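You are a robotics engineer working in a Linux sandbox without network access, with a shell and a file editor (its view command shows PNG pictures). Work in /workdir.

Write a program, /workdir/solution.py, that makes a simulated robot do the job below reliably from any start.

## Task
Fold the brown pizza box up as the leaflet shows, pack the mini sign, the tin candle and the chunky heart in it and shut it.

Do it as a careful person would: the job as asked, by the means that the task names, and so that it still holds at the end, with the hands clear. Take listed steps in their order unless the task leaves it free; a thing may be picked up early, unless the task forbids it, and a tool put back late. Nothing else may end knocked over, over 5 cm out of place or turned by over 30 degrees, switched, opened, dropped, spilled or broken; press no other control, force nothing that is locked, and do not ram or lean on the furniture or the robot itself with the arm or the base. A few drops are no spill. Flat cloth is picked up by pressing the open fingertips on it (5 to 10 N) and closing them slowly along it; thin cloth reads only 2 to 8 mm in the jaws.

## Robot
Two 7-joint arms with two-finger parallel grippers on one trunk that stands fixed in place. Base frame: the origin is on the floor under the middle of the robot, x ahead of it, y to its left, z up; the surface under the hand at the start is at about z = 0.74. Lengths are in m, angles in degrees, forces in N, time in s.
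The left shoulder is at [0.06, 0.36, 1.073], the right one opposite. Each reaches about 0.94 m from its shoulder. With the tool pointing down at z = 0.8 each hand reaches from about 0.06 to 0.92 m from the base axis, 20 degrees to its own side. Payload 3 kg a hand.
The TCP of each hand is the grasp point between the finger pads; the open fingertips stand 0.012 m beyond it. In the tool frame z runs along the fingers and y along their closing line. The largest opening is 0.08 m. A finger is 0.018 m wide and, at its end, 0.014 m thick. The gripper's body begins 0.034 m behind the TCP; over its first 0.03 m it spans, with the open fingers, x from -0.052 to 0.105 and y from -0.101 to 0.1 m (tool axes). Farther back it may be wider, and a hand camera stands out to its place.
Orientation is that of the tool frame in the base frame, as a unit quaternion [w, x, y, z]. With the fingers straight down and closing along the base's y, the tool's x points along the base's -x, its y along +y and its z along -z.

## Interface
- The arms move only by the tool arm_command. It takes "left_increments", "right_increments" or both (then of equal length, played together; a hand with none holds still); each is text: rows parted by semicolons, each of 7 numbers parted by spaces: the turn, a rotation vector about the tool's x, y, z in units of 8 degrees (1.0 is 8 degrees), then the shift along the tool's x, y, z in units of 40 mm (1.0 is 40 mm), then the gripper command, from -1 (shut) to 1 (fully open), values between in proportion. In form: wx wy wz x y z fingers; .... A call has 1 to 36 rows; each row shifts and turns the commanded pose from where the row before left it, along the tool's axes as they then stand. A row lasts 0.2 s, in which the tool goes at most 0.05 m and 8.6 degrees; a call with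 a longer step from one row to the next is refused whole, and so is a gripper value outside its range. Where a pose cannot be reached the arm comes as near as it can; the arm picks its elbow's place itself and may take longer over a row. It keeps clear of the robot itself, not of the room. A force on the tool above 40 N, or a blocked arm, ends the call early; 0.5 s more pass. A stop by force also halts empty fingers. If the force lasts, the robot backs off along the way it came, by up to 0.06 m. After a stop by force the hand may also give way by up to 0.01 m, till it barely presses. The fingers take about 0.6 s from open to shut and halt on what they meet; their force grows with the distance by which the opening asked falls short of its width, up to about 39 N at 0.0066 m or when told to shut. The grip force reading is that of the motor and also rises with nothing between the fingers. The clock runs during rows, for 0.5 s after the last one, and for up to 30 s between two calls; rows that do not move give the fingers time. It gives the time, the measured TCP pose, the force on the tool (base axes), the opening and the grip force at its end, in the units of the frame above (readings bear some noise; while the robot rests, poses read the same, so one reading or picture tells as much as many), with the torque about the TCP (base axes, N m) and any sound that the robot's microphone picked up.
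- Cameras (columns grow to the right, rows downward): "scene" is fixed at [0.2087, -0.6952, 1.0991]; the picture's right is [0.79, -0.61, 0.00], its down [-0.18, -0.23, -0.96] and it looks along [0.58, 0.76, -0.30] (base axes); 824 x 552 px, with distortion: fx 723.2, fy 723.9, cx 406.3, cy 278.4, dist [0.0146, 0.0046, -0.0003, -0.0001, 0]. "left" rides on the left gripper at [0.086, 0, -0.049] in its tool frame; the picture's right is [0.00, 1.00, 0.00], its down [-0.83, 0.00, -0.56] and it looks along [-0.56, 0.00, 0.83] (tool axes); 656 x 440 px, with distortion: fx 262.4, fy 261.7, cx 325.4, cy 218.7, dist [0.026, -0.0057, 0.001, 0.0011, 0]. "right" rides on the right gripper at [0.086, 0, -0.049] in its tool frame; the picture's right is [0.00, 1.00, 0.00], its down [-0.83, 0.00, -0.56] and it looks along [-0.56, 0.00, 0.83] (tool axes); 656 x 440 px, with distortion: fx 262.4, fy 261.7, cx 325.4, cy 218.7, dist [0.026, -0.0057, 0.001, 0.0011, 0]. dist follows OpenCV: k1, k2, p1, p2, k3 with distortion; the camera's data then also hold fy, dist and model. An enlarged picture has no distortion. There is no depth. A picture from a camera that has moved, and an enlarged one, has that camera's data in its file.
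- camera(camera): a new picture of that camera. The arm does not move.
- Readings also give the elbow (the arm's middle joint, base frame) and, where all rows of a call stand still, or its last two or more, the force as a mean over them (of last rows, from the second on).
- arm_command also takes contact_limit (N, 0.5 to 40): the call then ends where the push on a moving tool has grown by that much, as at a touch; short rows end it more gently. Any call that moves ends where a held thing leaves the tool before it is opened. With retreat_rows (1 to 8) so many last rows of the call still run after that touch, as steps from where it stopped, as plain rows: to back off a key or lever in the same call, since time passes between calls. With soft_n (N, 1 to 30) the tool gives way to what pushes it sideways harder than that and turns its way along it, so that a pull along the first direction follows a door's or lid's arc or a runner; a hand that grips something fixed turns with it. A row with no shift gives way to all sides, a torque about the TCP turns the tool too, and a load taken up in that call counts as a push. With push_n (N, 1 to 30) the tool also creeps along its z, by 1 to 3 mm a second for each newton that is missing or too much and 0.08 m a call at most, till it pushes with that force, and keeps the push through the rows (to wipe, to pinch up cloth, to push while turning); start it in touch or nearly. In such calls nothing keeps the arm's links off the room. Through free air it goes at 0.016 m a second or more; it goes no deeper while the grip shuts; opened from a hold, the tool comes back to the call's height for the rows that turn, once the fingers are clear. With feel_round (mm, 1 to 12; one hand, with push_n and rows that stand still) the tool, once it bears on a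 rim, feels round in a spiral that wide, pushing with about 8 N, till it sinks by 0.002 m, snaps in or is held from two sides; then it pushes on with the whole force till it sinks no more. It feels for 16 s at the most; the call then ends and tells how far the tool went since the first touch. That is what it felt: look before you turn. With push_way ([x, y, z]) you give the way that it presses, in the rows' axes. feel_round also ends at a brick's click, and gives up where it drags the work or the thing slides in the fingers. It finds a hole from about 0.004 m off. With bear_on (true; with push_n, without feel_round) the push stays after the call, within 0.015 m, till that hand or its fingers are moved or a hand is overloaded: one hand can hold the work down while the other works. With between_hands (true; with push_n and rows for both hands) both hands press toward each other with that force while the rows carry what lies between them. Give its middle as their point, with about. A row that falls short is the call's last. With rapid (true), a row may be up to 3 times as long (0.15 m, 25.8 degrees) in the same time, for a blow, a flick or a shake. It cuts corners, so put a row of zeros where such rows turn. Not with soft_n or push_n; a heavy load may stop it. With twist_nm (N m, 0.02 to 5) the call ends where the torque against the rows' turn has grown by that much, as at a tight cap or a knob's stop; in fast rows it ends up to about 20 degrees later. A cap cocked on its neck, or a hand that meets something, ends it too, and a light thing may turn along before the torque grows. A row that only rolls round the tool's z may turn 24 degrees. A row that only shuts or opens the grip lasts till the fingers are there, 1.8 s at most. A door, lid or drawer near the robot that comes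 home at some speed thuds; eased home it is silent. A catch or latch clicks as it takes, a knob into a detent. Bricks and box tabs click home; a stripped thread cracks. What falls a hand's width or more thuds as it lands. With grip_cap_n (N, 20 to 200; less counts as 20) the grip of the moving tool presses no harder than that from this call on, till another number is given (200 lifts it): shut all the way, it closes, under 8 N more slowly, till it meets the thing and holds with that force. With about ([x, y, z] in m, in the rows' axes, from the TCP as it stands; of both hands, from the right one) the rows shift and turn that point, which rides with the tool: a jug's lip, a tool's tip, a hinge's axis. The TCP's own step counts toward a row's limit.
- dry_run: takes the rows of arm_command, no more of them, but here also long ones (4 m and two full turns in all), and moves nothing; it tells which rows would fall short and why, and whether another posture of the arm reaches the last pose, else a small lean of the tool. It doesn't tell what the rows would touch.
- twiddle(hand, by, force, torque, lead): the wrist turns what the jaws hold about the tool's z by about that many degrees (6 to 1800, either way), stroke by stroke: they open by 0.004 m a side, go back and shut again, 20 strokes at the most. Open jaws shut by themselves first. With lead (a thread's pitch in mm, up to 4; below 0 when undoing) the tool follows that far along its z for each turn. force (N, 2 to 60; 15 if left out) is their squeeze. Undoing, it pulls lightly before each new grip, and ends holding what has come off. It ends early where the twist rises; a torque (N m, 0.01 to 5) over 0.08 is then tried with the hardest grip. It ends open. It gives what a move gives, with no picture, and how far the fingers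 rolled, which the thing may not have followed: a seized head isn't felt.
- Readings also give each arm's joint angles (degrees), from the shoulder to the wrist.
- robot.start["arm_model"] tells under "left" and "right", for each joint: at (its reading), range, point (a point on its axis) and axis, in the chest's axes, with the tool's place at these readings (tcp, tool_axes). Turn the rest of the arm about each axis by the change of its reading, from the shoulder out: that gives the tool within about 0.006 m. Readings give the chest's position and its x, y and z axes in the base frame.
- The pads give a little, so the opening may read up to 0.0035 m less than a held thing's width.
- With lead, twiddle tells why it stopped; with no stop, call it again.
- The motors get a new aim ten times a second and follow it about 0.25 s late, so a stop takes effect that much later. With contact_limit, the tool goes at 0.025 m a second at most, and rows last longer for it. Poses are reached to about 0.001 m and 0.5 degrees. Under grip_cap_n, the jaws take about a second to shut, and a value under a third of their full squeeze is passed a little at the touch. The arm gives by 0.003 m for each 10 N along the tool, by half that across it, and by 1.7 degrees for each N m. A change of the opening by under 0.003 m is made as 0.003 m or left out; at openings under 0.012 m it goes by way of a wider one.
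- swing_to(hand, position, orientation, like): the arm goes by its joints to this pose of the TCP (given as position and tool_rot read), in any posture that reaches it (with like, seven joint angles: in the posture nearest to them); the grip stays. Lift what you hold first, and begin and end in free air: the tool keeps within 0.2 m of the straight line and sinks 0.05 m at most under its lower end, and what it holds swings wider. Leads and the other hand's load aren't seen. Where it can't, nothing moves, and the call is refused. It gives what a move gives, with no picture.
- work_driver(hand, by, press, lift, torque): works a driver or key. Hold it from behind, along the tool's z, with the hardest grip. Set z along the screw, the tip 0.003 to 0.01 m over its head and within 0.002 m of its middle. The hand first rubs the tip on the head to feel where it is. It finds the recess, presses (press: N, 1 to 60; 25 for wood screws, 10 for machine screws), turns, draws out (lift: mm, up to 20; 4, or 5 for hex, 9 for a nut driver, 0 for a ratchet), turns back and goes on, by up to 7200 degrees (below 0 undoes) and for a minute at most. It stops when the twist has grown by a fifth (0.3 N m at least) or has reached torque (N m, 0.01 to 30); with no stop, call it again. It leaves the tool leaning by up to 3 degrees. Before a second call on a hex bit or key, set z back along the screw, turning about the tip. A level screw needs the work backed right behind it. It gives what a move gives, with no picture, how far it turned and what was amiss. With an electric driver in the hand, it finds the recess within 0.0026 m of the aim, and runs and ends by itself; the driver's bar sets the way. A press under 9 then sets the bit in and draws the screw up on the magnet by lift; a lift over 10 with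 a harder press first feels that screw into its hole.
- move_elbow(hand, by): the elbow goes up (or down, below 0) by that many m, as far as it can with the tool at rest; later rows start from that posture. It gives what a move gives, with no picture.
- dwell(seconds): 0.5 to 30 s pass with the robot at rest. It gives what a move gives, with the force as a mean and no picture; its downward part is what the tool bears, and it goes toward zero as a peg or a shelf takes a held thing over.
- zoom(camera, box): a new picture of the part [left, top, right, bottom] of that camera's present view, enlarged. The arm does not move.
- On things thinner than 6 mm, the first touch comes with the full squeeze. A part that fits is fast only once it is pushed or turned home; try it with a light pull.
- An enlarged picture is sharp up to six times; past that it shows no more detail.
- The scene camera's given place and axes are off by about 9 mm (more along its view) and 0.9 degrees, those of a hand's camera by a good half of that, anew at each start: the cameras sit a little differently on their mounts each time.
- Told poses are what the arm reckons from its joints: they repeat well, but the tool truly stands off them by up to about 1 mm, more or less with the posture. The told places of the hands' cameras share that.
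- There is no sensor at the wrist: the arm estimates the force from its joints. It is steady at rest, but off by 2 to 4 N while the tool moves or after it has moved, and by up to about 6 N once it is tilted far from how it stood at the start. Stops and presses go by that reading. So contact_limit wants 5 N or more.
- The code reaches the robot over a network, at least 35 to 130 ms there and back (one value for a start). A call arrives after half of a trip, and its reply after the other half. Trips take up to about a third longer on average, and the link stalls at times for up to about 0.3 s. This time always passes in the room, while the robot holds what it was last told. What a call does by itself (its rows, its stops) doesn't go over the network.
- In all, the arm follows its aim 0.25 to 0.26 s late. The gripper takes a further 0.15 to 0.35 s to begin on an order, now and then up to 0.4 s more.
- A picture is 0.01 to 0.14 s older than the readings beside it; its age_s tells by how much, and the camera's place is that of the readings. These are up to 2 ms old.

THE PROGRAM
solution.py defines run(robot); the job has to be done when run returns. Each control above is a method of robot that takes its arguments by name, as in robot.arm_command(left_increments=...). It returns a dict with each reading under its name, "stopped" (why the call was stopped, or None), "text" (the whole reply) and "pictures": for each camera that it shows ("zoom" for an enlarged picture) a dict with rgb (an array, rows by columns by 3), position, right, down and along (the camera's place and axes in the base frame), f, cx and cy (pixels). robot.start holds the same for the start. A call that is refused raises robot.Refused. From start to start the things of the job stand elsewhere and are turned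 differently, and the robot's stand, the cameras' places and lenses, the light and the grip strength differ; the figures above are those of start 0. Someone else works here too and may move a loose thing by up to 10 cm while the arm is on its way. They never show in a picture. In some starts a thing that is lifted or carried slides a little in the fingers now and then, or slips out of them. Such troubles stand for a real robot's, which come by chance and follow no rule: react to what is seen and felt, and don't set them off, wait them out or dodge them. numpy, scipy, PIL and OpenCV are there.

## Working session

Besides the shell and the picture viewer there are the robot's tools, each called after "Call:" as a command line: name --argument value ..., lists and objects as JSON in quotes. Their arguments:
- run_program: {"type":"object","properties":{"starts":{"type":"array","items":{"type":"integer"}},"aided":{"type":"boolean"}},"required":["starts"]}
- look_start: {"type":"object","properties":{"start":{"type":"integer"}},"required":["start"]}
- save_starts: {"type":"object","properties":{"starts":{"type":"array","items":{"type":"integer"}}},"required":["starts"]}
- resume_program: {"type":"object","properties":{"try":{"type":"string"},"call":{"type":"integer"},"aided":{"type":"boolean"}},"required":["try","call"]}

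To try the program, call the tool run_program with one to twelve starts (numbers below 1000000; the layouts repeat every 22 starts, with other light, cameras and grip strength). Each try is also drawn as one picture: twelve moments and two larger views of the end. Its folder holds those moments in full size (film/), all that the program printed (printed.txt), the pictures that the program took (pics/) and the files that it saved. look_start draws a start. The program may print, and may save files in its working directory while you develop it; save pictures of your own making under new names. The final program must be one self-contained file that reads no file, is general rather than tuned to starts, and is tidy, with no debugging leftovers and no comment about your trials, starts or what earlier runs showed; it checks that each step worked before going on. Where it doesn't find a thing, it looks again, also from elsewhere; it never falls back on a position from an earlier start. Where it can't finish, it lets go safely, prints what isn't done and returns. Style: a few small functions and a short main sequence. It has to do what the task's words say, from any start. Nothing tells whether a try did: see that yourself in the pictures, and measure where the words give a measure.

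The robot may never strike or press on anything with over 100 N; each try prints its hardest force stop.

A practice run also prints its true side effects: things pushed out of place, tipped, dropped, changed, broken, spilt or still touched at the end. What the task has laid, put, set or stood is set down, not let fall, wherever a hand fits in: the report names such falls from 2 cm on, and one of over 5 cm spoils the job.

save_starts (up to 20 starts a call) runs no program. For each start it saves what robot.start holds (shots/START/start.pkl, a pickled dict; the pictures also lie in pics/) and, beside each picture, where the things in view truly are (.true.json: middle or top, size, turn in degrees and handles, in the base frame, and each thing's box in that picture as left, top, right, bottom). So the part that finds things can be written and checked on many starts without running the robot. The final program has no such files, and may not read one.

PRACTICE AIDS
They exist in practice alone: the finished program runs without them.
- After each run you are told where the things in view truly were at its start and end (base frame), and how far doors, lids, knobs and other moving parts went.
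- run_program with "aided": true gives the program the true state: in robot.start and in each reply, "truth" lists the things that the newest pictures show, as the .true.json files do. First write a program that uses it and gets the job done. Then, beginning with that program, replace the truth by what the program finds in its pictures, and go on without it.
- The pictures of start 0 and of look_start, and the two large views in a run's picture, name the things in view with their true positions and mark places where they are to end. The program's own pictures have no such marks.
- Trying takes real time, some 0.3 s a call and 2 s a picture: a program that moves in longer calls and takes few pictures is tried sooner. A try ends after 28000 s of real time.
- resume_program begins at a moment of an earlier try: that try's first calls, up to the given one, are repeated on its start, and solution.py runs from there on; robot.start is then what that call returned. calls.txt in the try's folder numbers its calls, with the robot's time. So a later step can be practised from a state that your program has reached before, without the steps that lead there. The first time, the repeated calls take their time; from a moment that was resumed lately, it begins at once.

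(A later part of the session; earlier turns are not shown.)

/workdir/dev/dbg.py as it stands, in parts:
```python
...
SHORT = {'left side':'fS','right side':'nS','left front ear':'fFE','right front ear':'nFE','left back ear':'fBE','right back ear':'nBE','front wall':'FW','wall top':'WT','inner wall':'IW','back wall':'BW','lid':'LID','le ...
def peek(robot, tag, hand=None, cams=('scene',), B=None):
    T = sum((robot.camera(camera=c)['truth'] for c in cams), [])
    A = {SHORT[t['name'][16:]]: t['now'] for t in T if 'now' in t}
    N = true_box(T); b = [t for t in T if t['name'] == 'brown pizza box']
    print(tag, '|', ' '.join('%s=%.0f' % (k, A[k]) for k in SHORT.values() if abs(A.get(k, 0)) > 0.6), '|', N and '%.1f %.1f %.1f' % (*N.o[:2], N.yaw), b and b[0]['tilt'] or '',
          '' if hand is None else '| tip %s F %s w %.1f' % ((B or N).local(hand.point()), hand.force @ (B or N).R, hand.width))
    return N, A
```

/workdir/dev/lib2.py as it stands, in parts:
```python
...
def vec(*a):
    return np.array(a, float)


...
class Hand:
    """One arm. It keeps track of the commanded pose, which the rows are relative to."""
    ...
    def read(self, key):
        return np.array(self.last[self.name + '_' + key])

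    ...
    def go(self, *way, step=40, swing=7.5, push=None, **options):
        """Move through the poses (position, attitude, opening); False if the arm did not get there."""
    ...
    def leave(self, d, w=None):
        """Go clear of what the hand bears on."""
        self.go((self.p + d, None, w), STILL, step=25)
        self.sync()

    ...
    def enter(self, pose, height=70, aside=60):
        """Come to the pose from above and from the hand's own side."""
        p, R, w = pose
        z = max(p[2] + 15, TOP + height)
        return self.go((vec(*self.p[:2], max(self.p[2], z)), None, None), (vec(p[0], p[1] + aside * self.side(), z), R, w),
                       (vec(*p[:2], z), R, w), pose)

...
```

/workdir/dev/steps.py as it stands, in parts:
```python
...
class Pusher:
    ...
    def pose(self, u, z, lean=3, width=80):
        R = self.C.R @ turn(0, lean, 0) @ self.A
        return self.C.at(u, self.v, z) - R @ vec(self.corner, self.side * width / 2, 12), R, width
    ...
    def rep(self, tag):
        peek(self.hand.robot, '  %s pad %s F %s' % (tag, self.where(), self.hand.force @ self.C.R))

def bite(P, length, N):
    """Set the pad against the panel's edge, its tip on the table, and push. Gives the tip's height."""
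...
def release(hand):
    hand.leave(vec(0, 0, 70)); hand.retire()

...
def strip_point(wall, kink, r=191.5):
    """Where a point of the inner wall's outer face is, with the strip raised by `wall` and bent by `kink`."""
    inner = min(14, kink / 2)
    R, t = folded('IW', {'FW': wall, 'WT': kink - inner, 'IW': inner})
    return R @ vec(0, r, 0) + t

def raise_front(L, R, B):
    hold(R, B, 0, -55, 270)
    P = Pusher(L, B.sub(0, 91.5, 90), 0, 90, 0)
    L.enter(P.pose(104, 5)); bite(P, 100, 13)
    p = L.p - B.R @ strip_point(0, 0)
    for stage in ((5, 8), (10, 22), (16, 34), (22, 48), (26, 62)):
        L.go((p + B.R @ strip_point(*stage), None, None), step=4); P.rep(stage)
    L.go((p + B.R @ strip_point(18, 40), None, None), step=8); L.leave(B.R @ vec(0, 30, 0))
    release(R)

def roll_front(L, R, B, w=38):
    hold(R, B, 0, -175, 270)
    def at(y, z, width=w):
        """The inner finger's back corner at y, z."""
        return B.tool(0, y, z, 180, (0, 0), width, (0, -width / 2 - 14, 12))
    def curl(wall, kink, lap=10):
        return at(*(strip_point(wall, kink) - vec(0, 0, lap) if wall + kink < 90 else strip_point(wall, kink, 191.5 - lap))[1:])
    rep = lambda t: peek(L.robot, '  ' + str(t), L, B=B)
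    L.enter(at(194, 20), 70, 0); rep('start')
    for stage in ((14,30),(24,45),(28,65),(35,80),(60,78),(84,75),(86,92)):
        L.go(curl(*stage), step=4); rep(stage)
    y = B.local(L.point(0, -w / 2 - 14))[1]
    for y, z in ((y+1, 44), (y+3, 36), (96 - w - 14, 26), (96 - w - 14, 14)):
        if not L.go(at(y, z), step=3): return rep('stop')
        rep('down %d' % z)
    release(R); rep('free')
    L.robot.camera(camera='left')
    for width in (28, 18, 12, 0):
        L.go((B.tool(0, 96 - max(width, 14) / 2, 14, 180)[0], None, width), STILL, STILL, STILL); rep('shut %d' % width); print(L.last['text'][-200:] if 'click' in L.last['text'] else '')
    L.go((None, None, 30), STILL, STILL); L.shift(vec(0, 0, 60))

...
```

Call:
resume_program --try "052_start6" --call 84 --aided true

```text
start 6: the program ran to its end; ended at 197 s after 66 calls; force stops 0; side effects: none; picture: runs/053_start6/film.png
truly, at the start (base frame, m): brown pizza box middle [0.574, 0.095, 0.741], turned -177.0 degrees; mini sign middle [0.618, -0.327, 0.751], turned -92.0 degrees; brown pizza box inside top [0.574, 0.094, 0.743], turned -177.0 degrees; tin candle middle [0.844, -0.317, 0.756], turned -105.0 degrees; chunky heart middle [0.659, 0.348, 0.75], turned 83.0 degrees; brown pizza box front wall middle [0.567, 0.211, 0.741], turned to -0.0 degrees (shut 90.0, open 0.0); brown pizza box wall top middle [0.566, 0.238, 0.741], turned to -0.0 degrees (shut 90.0, open 0.0); brown pizza box inner wall middle [0.564, 0.265, 0.741], turned to 0.0 degrees (shut 90.0, open 0.0); brown pizza box left front ear middle [0.678, 0.219, 0.741], turned to -0.0 degrees (shut 90.0, open 0.0); brown pizza box left side middle [0.684, 0.102, 0.741], turned to 0.0 degrees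 (shut 90.0, open 0.0); brown pizza box right front ear middle [0.457, 0.206, 0.741], turned to -0.0 degrees (shut 90.0, open 0.0); brown pizza box right lid wing middle [0.486, -0.139, 0.741], turned to 0.0 degrees (shut 90.0, open 0.0); brown pizza box right side middle [0.463, 0.089, 0.741], turned to -0.0 degrees (shut 90.0, open 0.0); brown pizza box lid flap middle [0.593, -0.236, 0.741], turned to 0.0 degrees (shut 90.0, open 0.0); brown pizza box lid middle [0.587, -0.131, 0.741], turned to 0.0 degrees (shut 90.0, open 0.0); brown pizza box back wall middle [0.58, -0.02, 0.741], turned to -0.0 degrees (shut 90.0, open 0.0)
truly, at the end (base frame, m): brown pizza box middle [0.551, 0.1, 0.742], turned -179.0 degrees; mini sign middle [0.618, -0.327, 0.751], turned -92.0 degrees; brown pizza box inside top [0.551, 0.098, 0.743], turned -179.0 degrees; tin candle middle [0.844, -0.317, 0.756], turned -105.0 degrees; chunky heart middle [0.659, 0.348, 0.75], turned 83.0 degrees; brown pizza box right front ear middle [0.483, 0.195, 0.773], turned to 75.7 degrees (shut 90.0, open 0.0); brown pizza box left front ear middle [0.616, 0.197, 0.773], turned to 74.9 degrees (shut 90.0, open 0.0); brown pizza box front wall middle [0.549, 0.216, 0.742], turned to 0.1 degrees (shut 90.0, open 0.0); brown pizza box wall top middle [0.549, 0.243, 0.742], turned to 6.0 degrees (shut 90.0, open 0.0); brown pizza box inner wall middle [0.549, 0.27, 0.744], turned to -1.5 degrees (shut 90.0, open 0.0); brown pizza box lid flap middle [0.555, -0.232, 0.742], turned to 0.2 degrees (shut 90.0, open 0.0); brown pizza box right side middle [0.457, 0.099, 0.765], turned to 73.2 degrees (shut 90.0, open 0.0); brown pizza box left side middle [0.644, 0.101, 0.765], turned to 73.5 degrees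 (shut 90.0, open 0.0); brown pizza box lid middle [0.554, -0.126, 0.741], turned to 0.1 degrees (shut 90.0, open 0.0); brown pizza box right lid wing middle [0.453, -0.131, 0.742], turned to 0.5 degrees (shut 90.0, open 0.0); brown pizza box left lid wing middle [0.655, -0.128, 0.742], turned to 0.3 degrees (shut 90.0, open 0.0)
truly, parts that move: brown pizza box front wall turns from 90 (shut) to 0 (open) degrees: -0 at the start, -0 to 6 on the way, 0.1 at the end; brown pizza box wall top turns from 90 (shut) to 0 (open) degrees: -0 at the start, -0 to 13.4 on the way, 6 at the end; brown pizza box inner wall turns from 90 (shut) to 0 (open) degrees: 0 at the start, -1.6 to 12.7 on the way, -1.5 at the end; brown pizza box left front ear turns from 90 (shut) to 0 (open) degrees: -0 at the start, -26 to 145.6 on the way, 74.9 at the end; brown pizza box left side turns from 90 (shut) to 0 (open) degrees: 0 at the start, 0 to 146.7 on the way, 73.5 at the end; brown pizza box right front ear turns from 90 (shut) to 0 (open) degrees: -0 at the start, -25.2 to 146.6 on the way, 75.7 at the end; brown pizza box right lid wing turns from 90 (shut) to 0 (open) degrees: 0 at the start, 0 to 0.6 on the way, 0.5 at the end; brown pizza box right side turns from 90 (shut) to 0 (open) degrees: -0 at the start, -0 to 146.3 on the way, 73.2 at the end
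[61.2  1.  63.3] F [-0.8 -1.  -1.8] | fS=74 nS=73 fFE=75 nFE=76 fBE=-13 nBE=-10 WT=6 IW=-2 | 551.4 100.2 0.8  
  (26, 62) pad [43.4  0.9 70.9] F [ 0.4 -0.5 -2.7] | fS=74 nS=73 fFE=75 nFE=76 fBE=-13 nBE=-10 WT=6 IW=-2 | 551.4 100.2 0.8  
raised | fFE=75 nFE=76 fBE=-13 nBE=-10 WT=6 IW=-2 | 551.0 100.0 0.6  
  hold [   0.7 -174.4    3.1] [-1.9 -2.  28.8]
  start | fFE=75 nFE=76 fBE=-13 nBE=-10 WT=6 IW=-2 | 551.0 100.0 0.6  | tip [  0.6 227.3  20.5] F [ 0.1 -1.2  0.3] w 38.2
  (14, 30) | fFE=75 nFE=76 fBE=-13 nBE=-10 WT=6 IW=-2 | 551.0 100.0 0.6  | tip [ -0.6 210.5  37.4] F [ 0.6 -0.4 -2.4] w 38.2
  (24, 45) | fFE=75 nFE=76 fBE=-13 nBE=-10 WT=6 IW=-2 | 551.0 100.3 0.6  | tip [ -0.1 189.3  58.6] F [ 1.3 -0.9 -2. ] w 38.2
  (28, 65) | fFE=75 nFE=76 fBE=-13 nBE=-10 WT=6 IW=-2 | 551.0 100.3 0.6  | tip [ -0.4 167.2  66.3] F [ 1.4  0.2 -1.3] w 38.2
  (35, 80) | fFE=75 nFE=76 fBE=-13 nBE=-10 WT=6 IW=-2 | 551.0 100.3 0.6  | tip [ -0.4 149.   68.9] F [ 0.5  0.5 -0.9] w 38.2
  (60, 78) | fFE=75 nFE=76 fBE=-13 nBE=-10 WT=6 IW=-2 | 551.0 100.3 0.6  | tip [ -0.1 119.   74.9] F [ 0.1  0.4 -2.2] w 38.2
  (84, 75) | fFE=75 nFE=76 fBE=-13 nBE=-10 WT=6 IW=-2 | 551.0 100.3 0.6  | tip [-0.4 90.6 68.2] F [-0.1  0.4 -1.7] w 38.2
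  (86, 92) | fFE=75 nFE=76 fBE=-13 nBE=-10 WT=6 IW=-2 | 551.0 100.3 0.6  | tip [-0.3 85.4 54.4] F [ 0.1 -0.7 -0.1] w 38.2
  down 44 | nS=73 fFE=75 nFE=76 fBE=-13 nBE=-10 WT=6 IW=-2 | 551.1 100.3 0.7  | tip [-0.6 85.3 45.1] F [ 1.3 -0.4 -0.2] w 38.2
  down 36 | nS=73 fFE=75 nFE=76 fBE=-13 nBE=-10 WT=6 IW=-2 | 551.1 100.3 0.7  | tip [-0.7 87.8 36.2] F [ 0.3 -0.7  0.7] w 38.2
  down 26 | nS=73 fFE=75 nFE=76 fBE=-13 nBE=-10 WT=6 IW=-2 | 551.1 100.3 0.7  | tip [-0.4 76.  26.6] F [ 1.3  0.3 -0.1] w 38.2
  down 14 | nS=73 fFE=75 nFE=76 fBE=-13 nBE=-10 WT=6 IW=-2 | 551.1 100.3 0.7  | tip [-0.  76.8 14.5] F [ 1.1 -1.8 -0.5] w 38.2
  free | fS=74 nS=73 fFE=75 nFE=76 WT=6 IW=-2 | 550.8 100.0 0.6  | tip [-0.  76.8 14.5] F [ 1.1 -1.8 -0.5] w 38.2
  shut 28 | fS=74 nS=73 fFE=75 nFE=76 WT=6 IW=-2 | 550.7 100.1 0.6  | tip [-1.  82.  14.5] F [-0.2 -1.4 -1.5] w 28.1

  shut 18 | fS=74 nS=73 fFE=75 nFE=76 WT=6 IW=-2 | 550.7 100.1 0.6  | tip [-0.1 86.5 14.4] F [ 0.8 -2.5 -1.9] w 18.2

  shut 12 | fS=74 nS=73 fFE=75 nFE=76 WT=6 IW=-2 | 550.7 100.1 0.6  | tip [-0.1 88.8 14.6] F [ 0.9 -1.9 -2.2] w 12.1

  shut 0 | fS=74 nS=73 fFE=75 nFE=76 WT=6 IW=-2 | 550.7 100.1 0.6  | tip [-0.1 88.7 14.6] F [ 0.9 -2.1 -2.1] w 0.0

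end | fS=74 nS=73 fFE=75 nFE=76 WT=6 IW=-2 | 550.7 100.1 0.6
```

```bash
cd /workdir; head -8 runs/053_start6/printed.txt | sed 's/fS=74 nS=73 fFE=75 nFE=76 fBE=-13 nBE=-10//'
```

```text
start | fFE=75 nFE=76 nBE=-11 | 551.0 100.3 0.6  
  hold [  0.  -54.7   2.9] [-3.8 -1.9 27.5]
  bite [100.9   0.8   1. ] [10.3  2.8  9.1]
  (5, 8) pad [99.8  0.9 12.4] F [10.5 -1.4 -1.4] |  FW=3 WT=4 IW=3 | 551.2 100.4 0.8  
  (10, 22) pad [93.   0.8 32.9] F [10.1 -1.  -1.2] |  FW=6 WT=13 IW=13 | 551.2 100.2 0.6  
  (16, 34) pad [77.2  0.7 49.3] F [-0.8 -1.2 -1.2] |  WT=6 IW=-2 | 551.4 100.2 0.8  
  (22, 48) pad [61.2  1.  63.3] F [-0.8 -1.  -1.8] |  WT=6 IW=-2 | 551.4 100.2 0.8  
  (26, 62) pad [43.4  0.9 70.9] F [ 0.4 -0.5 -2.7] |  WT=6 IW=-2 | 551.4 100.2 0.8  
```

```bash
cd /workdir; python3 - <<'E'
s=open('/workdir/dev/steps.py').read()
a=s.index('    L.enter(P.pose(104, 5)); bite'); b=s.index('def roll_front')
s=s[:a]+'''    L.enter(P.pose(104, 5))
    for stages in (((4, 8), (7, 22), (9, 33)), ((4, 12), (10, 26), (16, 38), (22, 50), (26, 62))):
        bite(P, 100, 13)
        p = L.p - B.R @ strip_point(0, 4 if len(stages) > 3 else 0)
        for stage in stages:
            L.go((p + B.R @ strip_point(*stage), None, None), step=4); P.rep(stage)
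        L.go((p + B.R @ strip_point(stage[0] * 0.7, stage[1] * 0.6), None, None), step=8); L.leave(B.R @ vec(0, 25, 0))
        P.rep('rest')
    release(R)

'''+s[b:]
open('/workdir/dev/steps.py','w').write(s)
s=open('/workdir/dev/dbg.py').read()
s=s.replace("def peek(","SEEN = {}\ndef peek(").replace("if abs(A.get(k, 0)) > 0.6)","if k in A and abs(A[k] - SEEN.get(k, 0)) > 0.9)").replace("    return N, A","    SEEN.update({k: v for k, v in A.items() if abs(v - SEEN.get(k, 0)) > 0.9})\n    return N, {**SEEN, **A}")
open('/workdir/dev/dbg.py','w').write(s)
E
dev/mk <<'E'
def run(robot):
    L,R=Hand(robot,'left'),Hand(robot,'right')
    B,A=peek(robot,'start')
    raise_front(L,R,B); B,A=peek(robot,'raised')
    roll_front(L,R,B); peek(robot,'end',cams=('left','scene'))
E
```

```text
(no output)
```

Call:
resume_program --try "052_start6" --call 84 --aided true

```text
start 6: the program ran to its end; ended at 208 s after 79 calls; force stops 0; side effects: none; picture: runs/054_start6/film.png
truly, at the start (base frame, m): brown pizza box middle [0.574, 0.095, 0.741], turned -177.0 degrees; mini sign middle [0.618, -0.327, 0.751], turned -92.0 degrees; brown pizza box inside top [0.574, 0.094, 0.743], turned -177.0 degrees; tin candle middle [0.844, -0.317, 0.756], turned -105.0 degrees; chunky heart middle [0.659, 0.348, 0.75], turned 83.0 degrees; brown pizza box front wall middle [0.567, 0.211, 0.741], turned to -0.0 degrees (shut 90.0, open 0.0); brown pizza box wall top middle [0.566, 0.238, 0.741], turned to -0.0 degrees (shut 90.0, open 0.0); brown pizza box inner wall middle [0.564, 0.265, 0.741], turned to 0.0 degrees (shut 90.0, open 0.0); brown pizza box left front ear middle [0.678, 0.219, 0.741], turned to -0.0 degrees (shut 90.0, open 0.0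); brown pizza box left side middle [0.684, 0.102, 0.741], turned to 0.0 degrees (shut 90.0, open 0.0); brown pizza box right front ear middle [0.457, 0.206, 0.741], turned to -0.0 degrees (shut 90.0, open 0.0); brown pizza box right lid wing middle [0.486, -0.139, 0.741], turned to 0.0 degrees (shut 90.0, open 0.0); brown pizza box right side middle [0.463, 0.089, 0.741], turned to -0.0 degrees (shut 90.0, open 0.0); brown pizza box lid flap middle [0.593, -0.236, 0.741], turned to 0.0 degrees (shut 90.0, open 0.0); brown pizza box lid middle [0.587, -0.131, 0.741], turned to 0.0 degrees (shut 90.0, open 0.0); brown pizza box back wall middle [0.58, -0.02, 0.741], turned to -0.0 degrees (shut 90.0, open 0.0)
truly, at the end (base frame, m): brown pizza box middle [0.551, 0.1, 0.742], turned -179.0 degrees; mini sign middle [0.618, -0.327, 0.751], turned -92.0 degrees; brown pizza box inside top [0.551, 0.098, 0.743], turned -179.0 degrees; tin candle middle [0.844, -0.317, 0.756], turned -105.0 degrees; chunky heart middle [0.659, 0.348, 0.75], turned 83.0 degrees; brown pizza box inner wall middle [0.549, 0.255, 0.774], turned to -0.0 degrees (shut 90.0, open 0.0); brown pizza box right front ear middle [0.483, 0.195, 0.773], turned to 75.8 degrees (shut 90.0, open 0.0); brown pizza box left front ear middle [0.616, 0.197, 0.773], turned to 75.0 degrees (shut 90.0, open 0.0); brown pizza box front wall middle [0.549, 0.216, 0.745], turned to 7.2 degrees (shut 90.0, open 0.0); brown pizza box wall top middle [0.549, 0.241, 0.751], turned to 52.0 degrees (shut 90.0, open 0.0); brown pizza box lid flap middle [0.556, -0.232, 0.742], turned to 0.2 degrees (shut 90.0, open 0.0); brown pizza box left side middle [0.644, 0.101, 0.765], turned to 73.6 degrees (shut 90.0, open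 0.0); brown pizza box right side middle [0.457, 0.099, 0.765], turned to 73.0 degrees (shut 90.0, open 0.0); brown pizza box lid middle [0.554, -0.126, 0.741], turned to 0.1 degrees (shut 90.0, open 0.0); brown pizza box right lid wing middle [0.453, -0.131, 0.742], turned to 0.5 degrees (shut 90.0, open 0.0); brown pizza box left lid wing middle [0.655, -0.128, 0.742], turned to 0.3 degrees (shut 90.0, open 0.0)
truly, parts that move: brown pizza box front wall turns from 90 (shut) to 0 (open) degrees: -0 at the start, -0 to 18 on the way, 7.2 at the end; brown pizza box wall top turns from 90 (shut) to 0 (open) degrees: -0 at the start, -0 to 90.4 on the way, 52 at the end; brown pizza box inner wall turns from 90 (shut) to 0 (open) degrees: 0 at the start, -1.6 to 14.7 on the way, -0 at the end; brown pizza box left front ear turns from 90 (shut) to 0 (open) degrees: -0 at the start, -0 to 75.8 on the way, 75 at the end; brown pizza box left side turns from 90 (shut) to 0 (open) degrees: 0 at the start, 0 to 73.6 on the way, 73.6 at the end; brown pizza box right front ear turns from 90 (shut) to 0 (open) degrees: -0 at the start, -0 to 76.6 on the way, 75.8 at the end; brown pizza box right lid wing turns from 90 (shut) to 0 (open) degrees: 0 at the start, 0 to 0.6 on the way, 0.5 at the end; brown pizza box right side turns from 90 (shut) to 0 (open) degrees: -0 at the start, -0 to 73.2 on the way, 73 at the end
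6  11.3] F [11.3 -1.1 -1.5] | fS=74 nS=73 fBE=-13 FW=3 WT=3 IW=3 | 551.2 100.4 0.8  
  (7, 22) pad [95.5  0.6 28.6] F [10.7 -0.9 -1. ] | FW=5 WT=12 IW=11 | 551.2 100.4 0.8  
  (9, 33) pad [88.4  0.6 39.6] F [ 8.5 -1.7  1. ] | WT=22 IW=15 | 551.2 100.4 0.8  
  rest pad [117.6   0.8  24.4] F [-1.9 -1.7 -1.1] | FW=0 WT=4 IW=-2 | 551.2 100.4 0.8  
  bite [100.6  -0.2   0.9] [11.5  1.1  8. ]
  (4, 12) pad [99.3  0.  10.5] F [ 9.8 -2.  -1.7] | WT=10 IW=4 | 551.2 100.4 0.8  
  (10, 26) pad [90.6 -0.  32.1] F [ 6.4 -0.3 -1.2] | FW=3 WT=22 IW=13 | 551.2 100.4 0.8  
  (16, 38) pad [77.3 -0.2 48.5] F [ 5.2 -0.8  0.3] | FW=7 WT=37 IW=14 | 551.2 100.2 0.6  
  (22, 50) pad [60.3  0.2 60.9] F [ 2.9 -1.6 -1.6] | FW=13 WT=51 | 551.2 100.2 0.6  
  (26, 62) pad [45.1 -0.1 66.5] F [ 3.7 -1.4 -0.1] | FW=18 WT=63 IW=13 | 551.2 100.4 0.8  
  rest pad [99.1  0.8 49.4] F [-2.6 -1.2 -1.4] | FW=4 WT=30 IW=1 | 551.4 100.4 1.0  
raised |  | 551.0 100.3 0.6  
  hold [   0.6 -175.     3. ] [-3.4 -3.  28.8]
  start |  | 551.3 100.3 0.9  | tip [  1.1 226.4  20.8] F [ 0.8 -0.6 -2. ] w 38.2
  (14, 30) | WT=37 IW=3 | 551.3 100.3 0.9  | tip [  0.9 211.3  37.4] F [ 0.   3.  -1.3] w 37.8
  (24, 45) | FW=12 WT=53 IW=7 | 551.3 100.3 0.9  | tip [  0.7 189.8  59. ] F [ 1.   2.6 -2. ] w 38.0
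  (28, 65) | FW=16 WT=70 IW=10 | 551.3 100.3 0.9 1 | tip [  0.8 167.9  67.1] F [ 1.7  3.8 -2.1] w 37.8
  (35, 80) | WT=90 BW=1 LID=1 | 551.3 100.3 0.9 2 | tip [  0.7 149.   69.7] F [ 2.9  4.  -1.7] w 37.8
  (60, 78) | FW=7 WT=52 IW=-0 BW=-0 LID=0 | 551.3 100.3 0.9  | tip [  0.6 118.9  75. ] F [-0.7  0.1 -0.2] w 38.2
  (84, 75) |  | 551.3 100.3 0.9  | tip [ 0.1 91.  68. ] F [ 1.5  1.9 -0.5] w 38.2
  (86, 92) |  | 551.3 100.3 0.9  | tip [ 0.2 85.2 55.2] F [1.4 0.2 0.4] w 38.2
  down 44 |  | 551.3 100.3 0.9  | tip [ 0.6 85.1 45. ] F [ 1.4 -1.3 -0.4] w 38.2
  down 36 |  | 551.3 100.3 0.9  | tip [ 0.6 87.2 36.7] F [ 0.2 -1.   0. ] w 38.2
  down 26 |  | 551.3 100.3 0.9  | tip [ 1.1 76.  27.2] F [1.1 1.7 1.1] w 38.2
  down 14 |  | 551.3 100.3 0.9  | tip [ 0.2 76.1 15.1] F [ 1.2  0.7 -0.2] w 38.2
  free |  | 551.3 100.1 0.7  | tip [ 0.2 76.1 15.1] F [ 1.2  0.7 -0.2] w 38.2
  shut 28 |  | 551.2 100.2 0.6  | tip [ 0.1 81.4 15. ] F [ 0.6 -0.7 -1.5] w 28.1

  shut 18 |  | 551.3 100.1 0.7  | tip [-0.  86.4 14.8] F [-0.2 -1.5 -0.7] w 18.2

  shut 12 |  | 551.3 100.1 0.7  | tip [-0.  88.1 15.1] F [-0.1 -1.4 -0.5] w 12.1

  shut 0 |  | 551.3 100.1 0.7  | tip [-0.  88.1 15.1] F [-0.1 -1.4 -0.5] w 0.0

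end |  | 551.3 100.1 0.7
```

```bash
cd /workdir; head -16 runs/054_start6/printed.txt
```

```text
start | fFE=75 nFE=76 nBE=-11 | 551.0 100.3 0.6  
  hold [  0.  -55.2   2.9] [-2.  -2.6 27.1]
  bite [101.1   0.6   0.8] [11.2  1.2  9.6]
  (4, 8) pad [100.2   0.6  11.3] F [11.3 -1.1 -1.5] | fS=74 nS=73 fBE=-13 FW=3 WT=3 IW=3 | 551.2 100.4 0.8  
  (7, 22) pad [95.5  0.6 28.6] F [10.7 -0.9 -1. ] | FW=5 WT=12 IW=11 | 551.2 100.4 0.8  
  (9, 33) pad [88.4  0.6 39.6] F [ 8.5 -1.7  1. ] | WT=22 IW=15 | 551.2 100.4 0.8  
  rest pad [117.6   0.8  24.4] F [-1.9 -1.7 -1.1] | FW=0 WT=4 IW=-2 | 551.2 100.4 0.8  
  bite [100.6  -0.2   0.9] [11.5  1.1  8. ]
  (4, 12) pad [99.3  0.  10.5] F [ 9.8 -2.  -1.7] | WT=10 IW=4 | 551.2 100.4 0.8  
  (10, 26) pad [90.6 -0.  32.1] F [ 6.4 -0.3 -1.2] | FW=3 WT=22 IW=13 | 551.2 100.4 0.8  
  (16, 38) pad [77.3 -0.2 48.5] F [ 5.2 -0.8  0.3] | FW=7 WT=37 IW=14 | 551.2 100.2 0.6  
  (22, 50) pad [60.3  0.2 60.9] F [ 2.9 -1.6 -1.6] | FW=13 WT=51 | 551.2 100.2 0.6  
  (26, 62) pad [45.1 -0.1 66.5] F [ 3.7 -1.4 -0.1] | FW=18 WT=63 IW=13 | 551.2 100.4 0.8  
  rest pad [99.1  0.8 49.4] F [-2.6 -1.2 -1.4] | FW=4 WT=30 IW=1 | 551.4 100.4 1.0  
raised |  | 551.0 100.3 0.6  
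  hold [   0.6 -175.     3. ] [-3.4 -3.  28.8]
```

```bash
cd /workdir/dev && cat mk && cat lib2.py && cat dbg.py
```

```text
cat /workdir/dev/lib2.py /workdir/dev/dbg.py /workdir/dev/steps.py - > /workdir/solution.py
import cv2
import numpy as np
from scipy.spatial.transform import Rotation as Rot

TOP = 740.0
DOWN = np.diag([-1.0, 1.0, -1.0])
STILL = (None, None, None)


def vec(*a):
    return np.array(a, float)


def sin(a):
    return np.sin(np.radians(a))


def cos(a):
    return np.cos(np.radians(a))


def turn(x, y, z):
    return Rot.from_rotvec(np.radians([x, y, z])).as_matrix()


def attitude(heading, lean_x=0, lean_y=0):
    """Tool pointing down, its camera toward `heading`, its wrist leaning toward +x and +y."""
    return turn(-lean_y, lean_x, 0) @ turn(0, 0, heading - 180) @ DOWN


class Frame:
    """A level frame on the table."""

    def __init__(self, x, y, yaw):
        self.o, self.yaw, self.R = vec(x, y, TOP), yaw, turn(0, 0, yaw)

    def at(self, x, y, z=0):
        return self.o + self.R @ vec(x, y, z)

    def local(self, p):
        return (p - self.o) @ self.R

    def sub(self, x, y, yaw):
        return Frame(*self.at(x, y)[:2], self.yaw + yaw)

    def tool(self, x, y, z, heading, lean=(0, 0), width=80, point=(0, 0, 12)):
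        """The hand's pose that puts `point` of the tool at x, y, z."""
        R = self.R @ attitude(heading, *lean)
        return self.at(x, y, z) - R @ vec(*point), R, width


class Hand:
    """One arm. It keeps track of the commanded pose, which the rows are relative to."""

    def __init__(self, robot, name):
        self.robot, self.name, self.last = robot, name, robot.start
        self.w = self.width
        self.sync()

    def read(self, key):
        return np.array(self.last[self.name + '_' + key])

    @property
    def width(self):
        return float(self.read('width')) * 1000

    @property
    def force(self):
        return self.read('wrist_force')

    def pose(self):
        return self.read('position') * 1000, Rot.from_quat(self.read('tool_rot')[[1, 2, 3, 0]]).as_matrix()

    def sync(self):
        self.p, self.R = self.pose()
        self.crept = False

    def point(self, x=0, y=0, z=12):
        p, R = self.pose()
        return p + R @ vec(x, y, z)

    def angles(self, R):
        """Heading (within the wrist's range) and lean of an attitude."""
        up = -R[:, 2]
        lean = np.degrees(up[:2] / np.sinc(np.arccos(np.clip(up[2], -1, 1)) / np.pi))
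        x = turn(lean[1], -lean[0], 0) @ R[:, 0]
        low = -70 if self.name == 'left' else 70
        return vec((np.degrees(np.arctan2(x[1], x[0])) - low) % 360 + low, *lean)

    def rows(self, way, step, swing):
        rows = []
        for p, R, w in way:
            p0, a0 = self.p, self.angles(self.R)
            p, a = (p0 if p is None else p), (a0 if R is None else self.angles(R))
            self.w = self.w if w is None else w
            n = max(1, int(np.ceil(max(np.linalg.norm(p - p0) / step, np.linalg.norm(a - a0) / swing) - 1e-6)))
            for t in np.arange(1, n + 1) / n:
                q, S = p0 + t * (p - p0), attitude(*(a0 + t * (a - a0)))
                spin = np.degrees(Rot.from_matrix(self.R.T @ S).as_rotvec())
                rows.append([*spin / 8, *(q - self.p) @ self.R / 40, np.clip(self.w / 40 - 1, -1, 1)])
                self.p, self.R = q, S
        return rows

    def go(self, *way, step=40, swing=7.5, push=None, **options):
        """Move through the poses (position, attitude, opening); False if the arm did not get there."""
        if push is not None:
            self.crept = True
            options.update(push_n=float(np.linalg.norm(push)), push_way=list(push @ self.R / np.linalg.norm(push)))
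        rows = self.rows(way, step, swing)
        for i in range(0, len(rows), 36):
            text = ';'.join(' '.join('%.5f' % v for v in row) for row in rows[i:i + 36])
            self.last = self.robot.arm_command(**{self.name + '_increments': text}, **options)
            if self.last['stopped']:
                print('   STOP', self.name, self.last['stopped'][:110])
                self.sync()
                return False
        if not self.crept and np.linalg.norm(self.pose()[0] - self.p) > 6 + np.linalg.norm(self.force):
            print('   SHORT', self.name, self.pose()[0] - self.p)
            self.sync()
            return False
        return True

    def shift(self, d, w=None, **options):
        return self.go((self.p + d, None, w), **options)

    def press(self, force, **options):
        return self.go(*[STILL] * 4, push=vec(0, 0, -force), **options)

    def leave(self, d, w=None):
        """Go clear of what the hand bears on."""
        self.go((self.p + d, None, w), STILL, step=25)
        self.sync()

    def side(self):
        return 1 if self.name == 'left' else -1

    def enter(self, pose, height=70, aside=60):
        """Come to the pose from above and from the hand's own side."""
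        p, R, w = pose
        z = max(p[2] + 15, TOP + height)
        return self.go((vec(*self.p[:2], max(self.p[2], z)), None, None), (vec(p[0], p[1] + aside * self.side(), z), R, w),
                       (vec(*p[:2], z), R, w), pose)

    def retire(self, height=120, aside=150):
        return self.go((vec(*self.p[:2], max(self.p[2], TOP + 70)), None, None), (vec(self.p[0], self.p[1] + aside * self.side(), TOP + height), None, None))


def rect(x0, x1, y0, y1):
    return [(x0, y0), (x1, y0), (x1, y1), (x0, y1)]


# The blank's panels: parent, a point of the crease, the way outward from it, and the outline when flat.
PANELS = {'base': (None, None, None, rect(-86.6, 86.6, -91.5, 91.5)),
          'FW': ('base', (0, 91.5), (0, 1), rect(-85, 85, 91.5, 139.7)),
          'WT': ('FW', (0, 139.7), (0, 1), rect(-83.5, 83.5, 139.7, 146.4)),
          'IW': ('WT', (0, 146.4), (0, 1), rect(-82, 82, 146.4, 191.5)),
          'BW': ('base', (0, -91.5), (0, -1), rect(-85, 85, -139.7, -91.5)),
          'LID': ('BW', (0, -139.7), (0, -1), rect(-82, 82, -312.5, -139.7)),
          'FLAP': ('LID', (0, -312.5), (0, -1), [(-76, -312.5), (76, -312.5), (65.5, -351.7), (-65.5, -351.7)])}
for n, s in (('f', 1), ('n', -1)):
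    PANELS[n + 'S'] = ('base', (86.6 * s, 0), (s, 0), rect(86.6 * s, 134.6 * s, -88.2, 88.2))
    PANELS[n + 'FE'] = (n + 'S', (0, 88.2), (0, 1), rect(90 * s, 133 * s, 88.2, 147))
    PANELS[n + 'BE'] = (n + 'S', (0, -88.2), (0, -1), rect(90 * s, 133 * s, -143, -88.2))
    PANELS[n + 'W'] = ('LID', (82 * s, 0), (s, 0), [(82 * s, -305), (122.3 * s, -290), (122.3 * s, -192), (82 * s, -146)])


def folded(name, angles):
    """Turn and shift that take a panel from the flat blank to its place at these crease angles."""
    parent, point, out, _ = PANELS[name]
    if parent is None:
        return np.eye(3), np.zeros(3)
    R, o = turn(*(angles.get(name, 0) * vec(out[1], -out[0], 0))), vec(*point, 1.5)
    Rp, tp = folded(parent, angles)
    return Rp @ R, Rp @ (o - R @ o) + tp
np.set_printoptions(precision=1, suppress=True, linewidth=170)
def true_box(truth):
    T = {t['name'][16:]: t for t in truth if t['name'].startswith('brown')}
    A, B = [], []
    def add(a, b): A.append(a); B.append(vec(*b[:2]) * 1000)
    if '' in T: add((0, 0), T['']['centre'])
    for n, a in (('right side', (-86.6, 0)), ('left side', (86.6, 0)), ('front wall', (0, 91.5)), ('back wall', (0, -91.5))):
        if n in T: add(a, T[n]['pivot'])
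    if len(A) < 2: return None
    A, B = np.array(A), np.array(B); a, b = A - A.mean(0), B - B.mean(0)
    yaw = np.degrees(np.arctan2((a[:, 0] * b[:, 1] - a[:, 1] * b[:, 0]).sum(), (a * b).sum()))
    return Frame(*(B.mean(0) - turn(0, 0, yaw)[:2, :2] @ A.mean(0)), yaw)
SHORT = {'left side':'fS','right side':'nS','left front ear':'fFE','right front ear':'nFE','left back ear':'fBE','right back ear':'nBE','front wall':'FW','wall top':'WT','inner wall':'IW','back wall':'BW','lid':'LID','left lid wing':'fW','right lid wing':'nW','lid flap':'FLAP'}
SEEN = {}
def peek(robot, tag, hand=None, cams=('scene',), B=None):
    T = sum((robot.camera(camera=c)['truth'] for c in cams), [])
    A = {SHORT[t['name'][16:]]: t['now'] for t in T if 'now' in t}
    N = true_box(T); b = [t for t in T if t['name'] == 'brown pizza box']
    print(tag, '|', ' '.join('%s=%.0f' % (k, A[k]) for k in SHORT.values() if k in A and abs(A[k] - SEEN.get(k, 0)) > 0.9), '|', N and '%.1f %.1f %.1f' % (*N.o[:2], N.yaw), b and b[0]['tilt'] or '',
          '' if hand is None else '| tip %s F %s w %.1f' % ((B or N).local(hand.point()), hand.force @ (B or N).R, hand.width))
    SEEN.update({k: v for k, v in A.items() if abs(v - SEEN.get(k, 0)) > 0.9})
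    return N, {**SEEN, **A}
```

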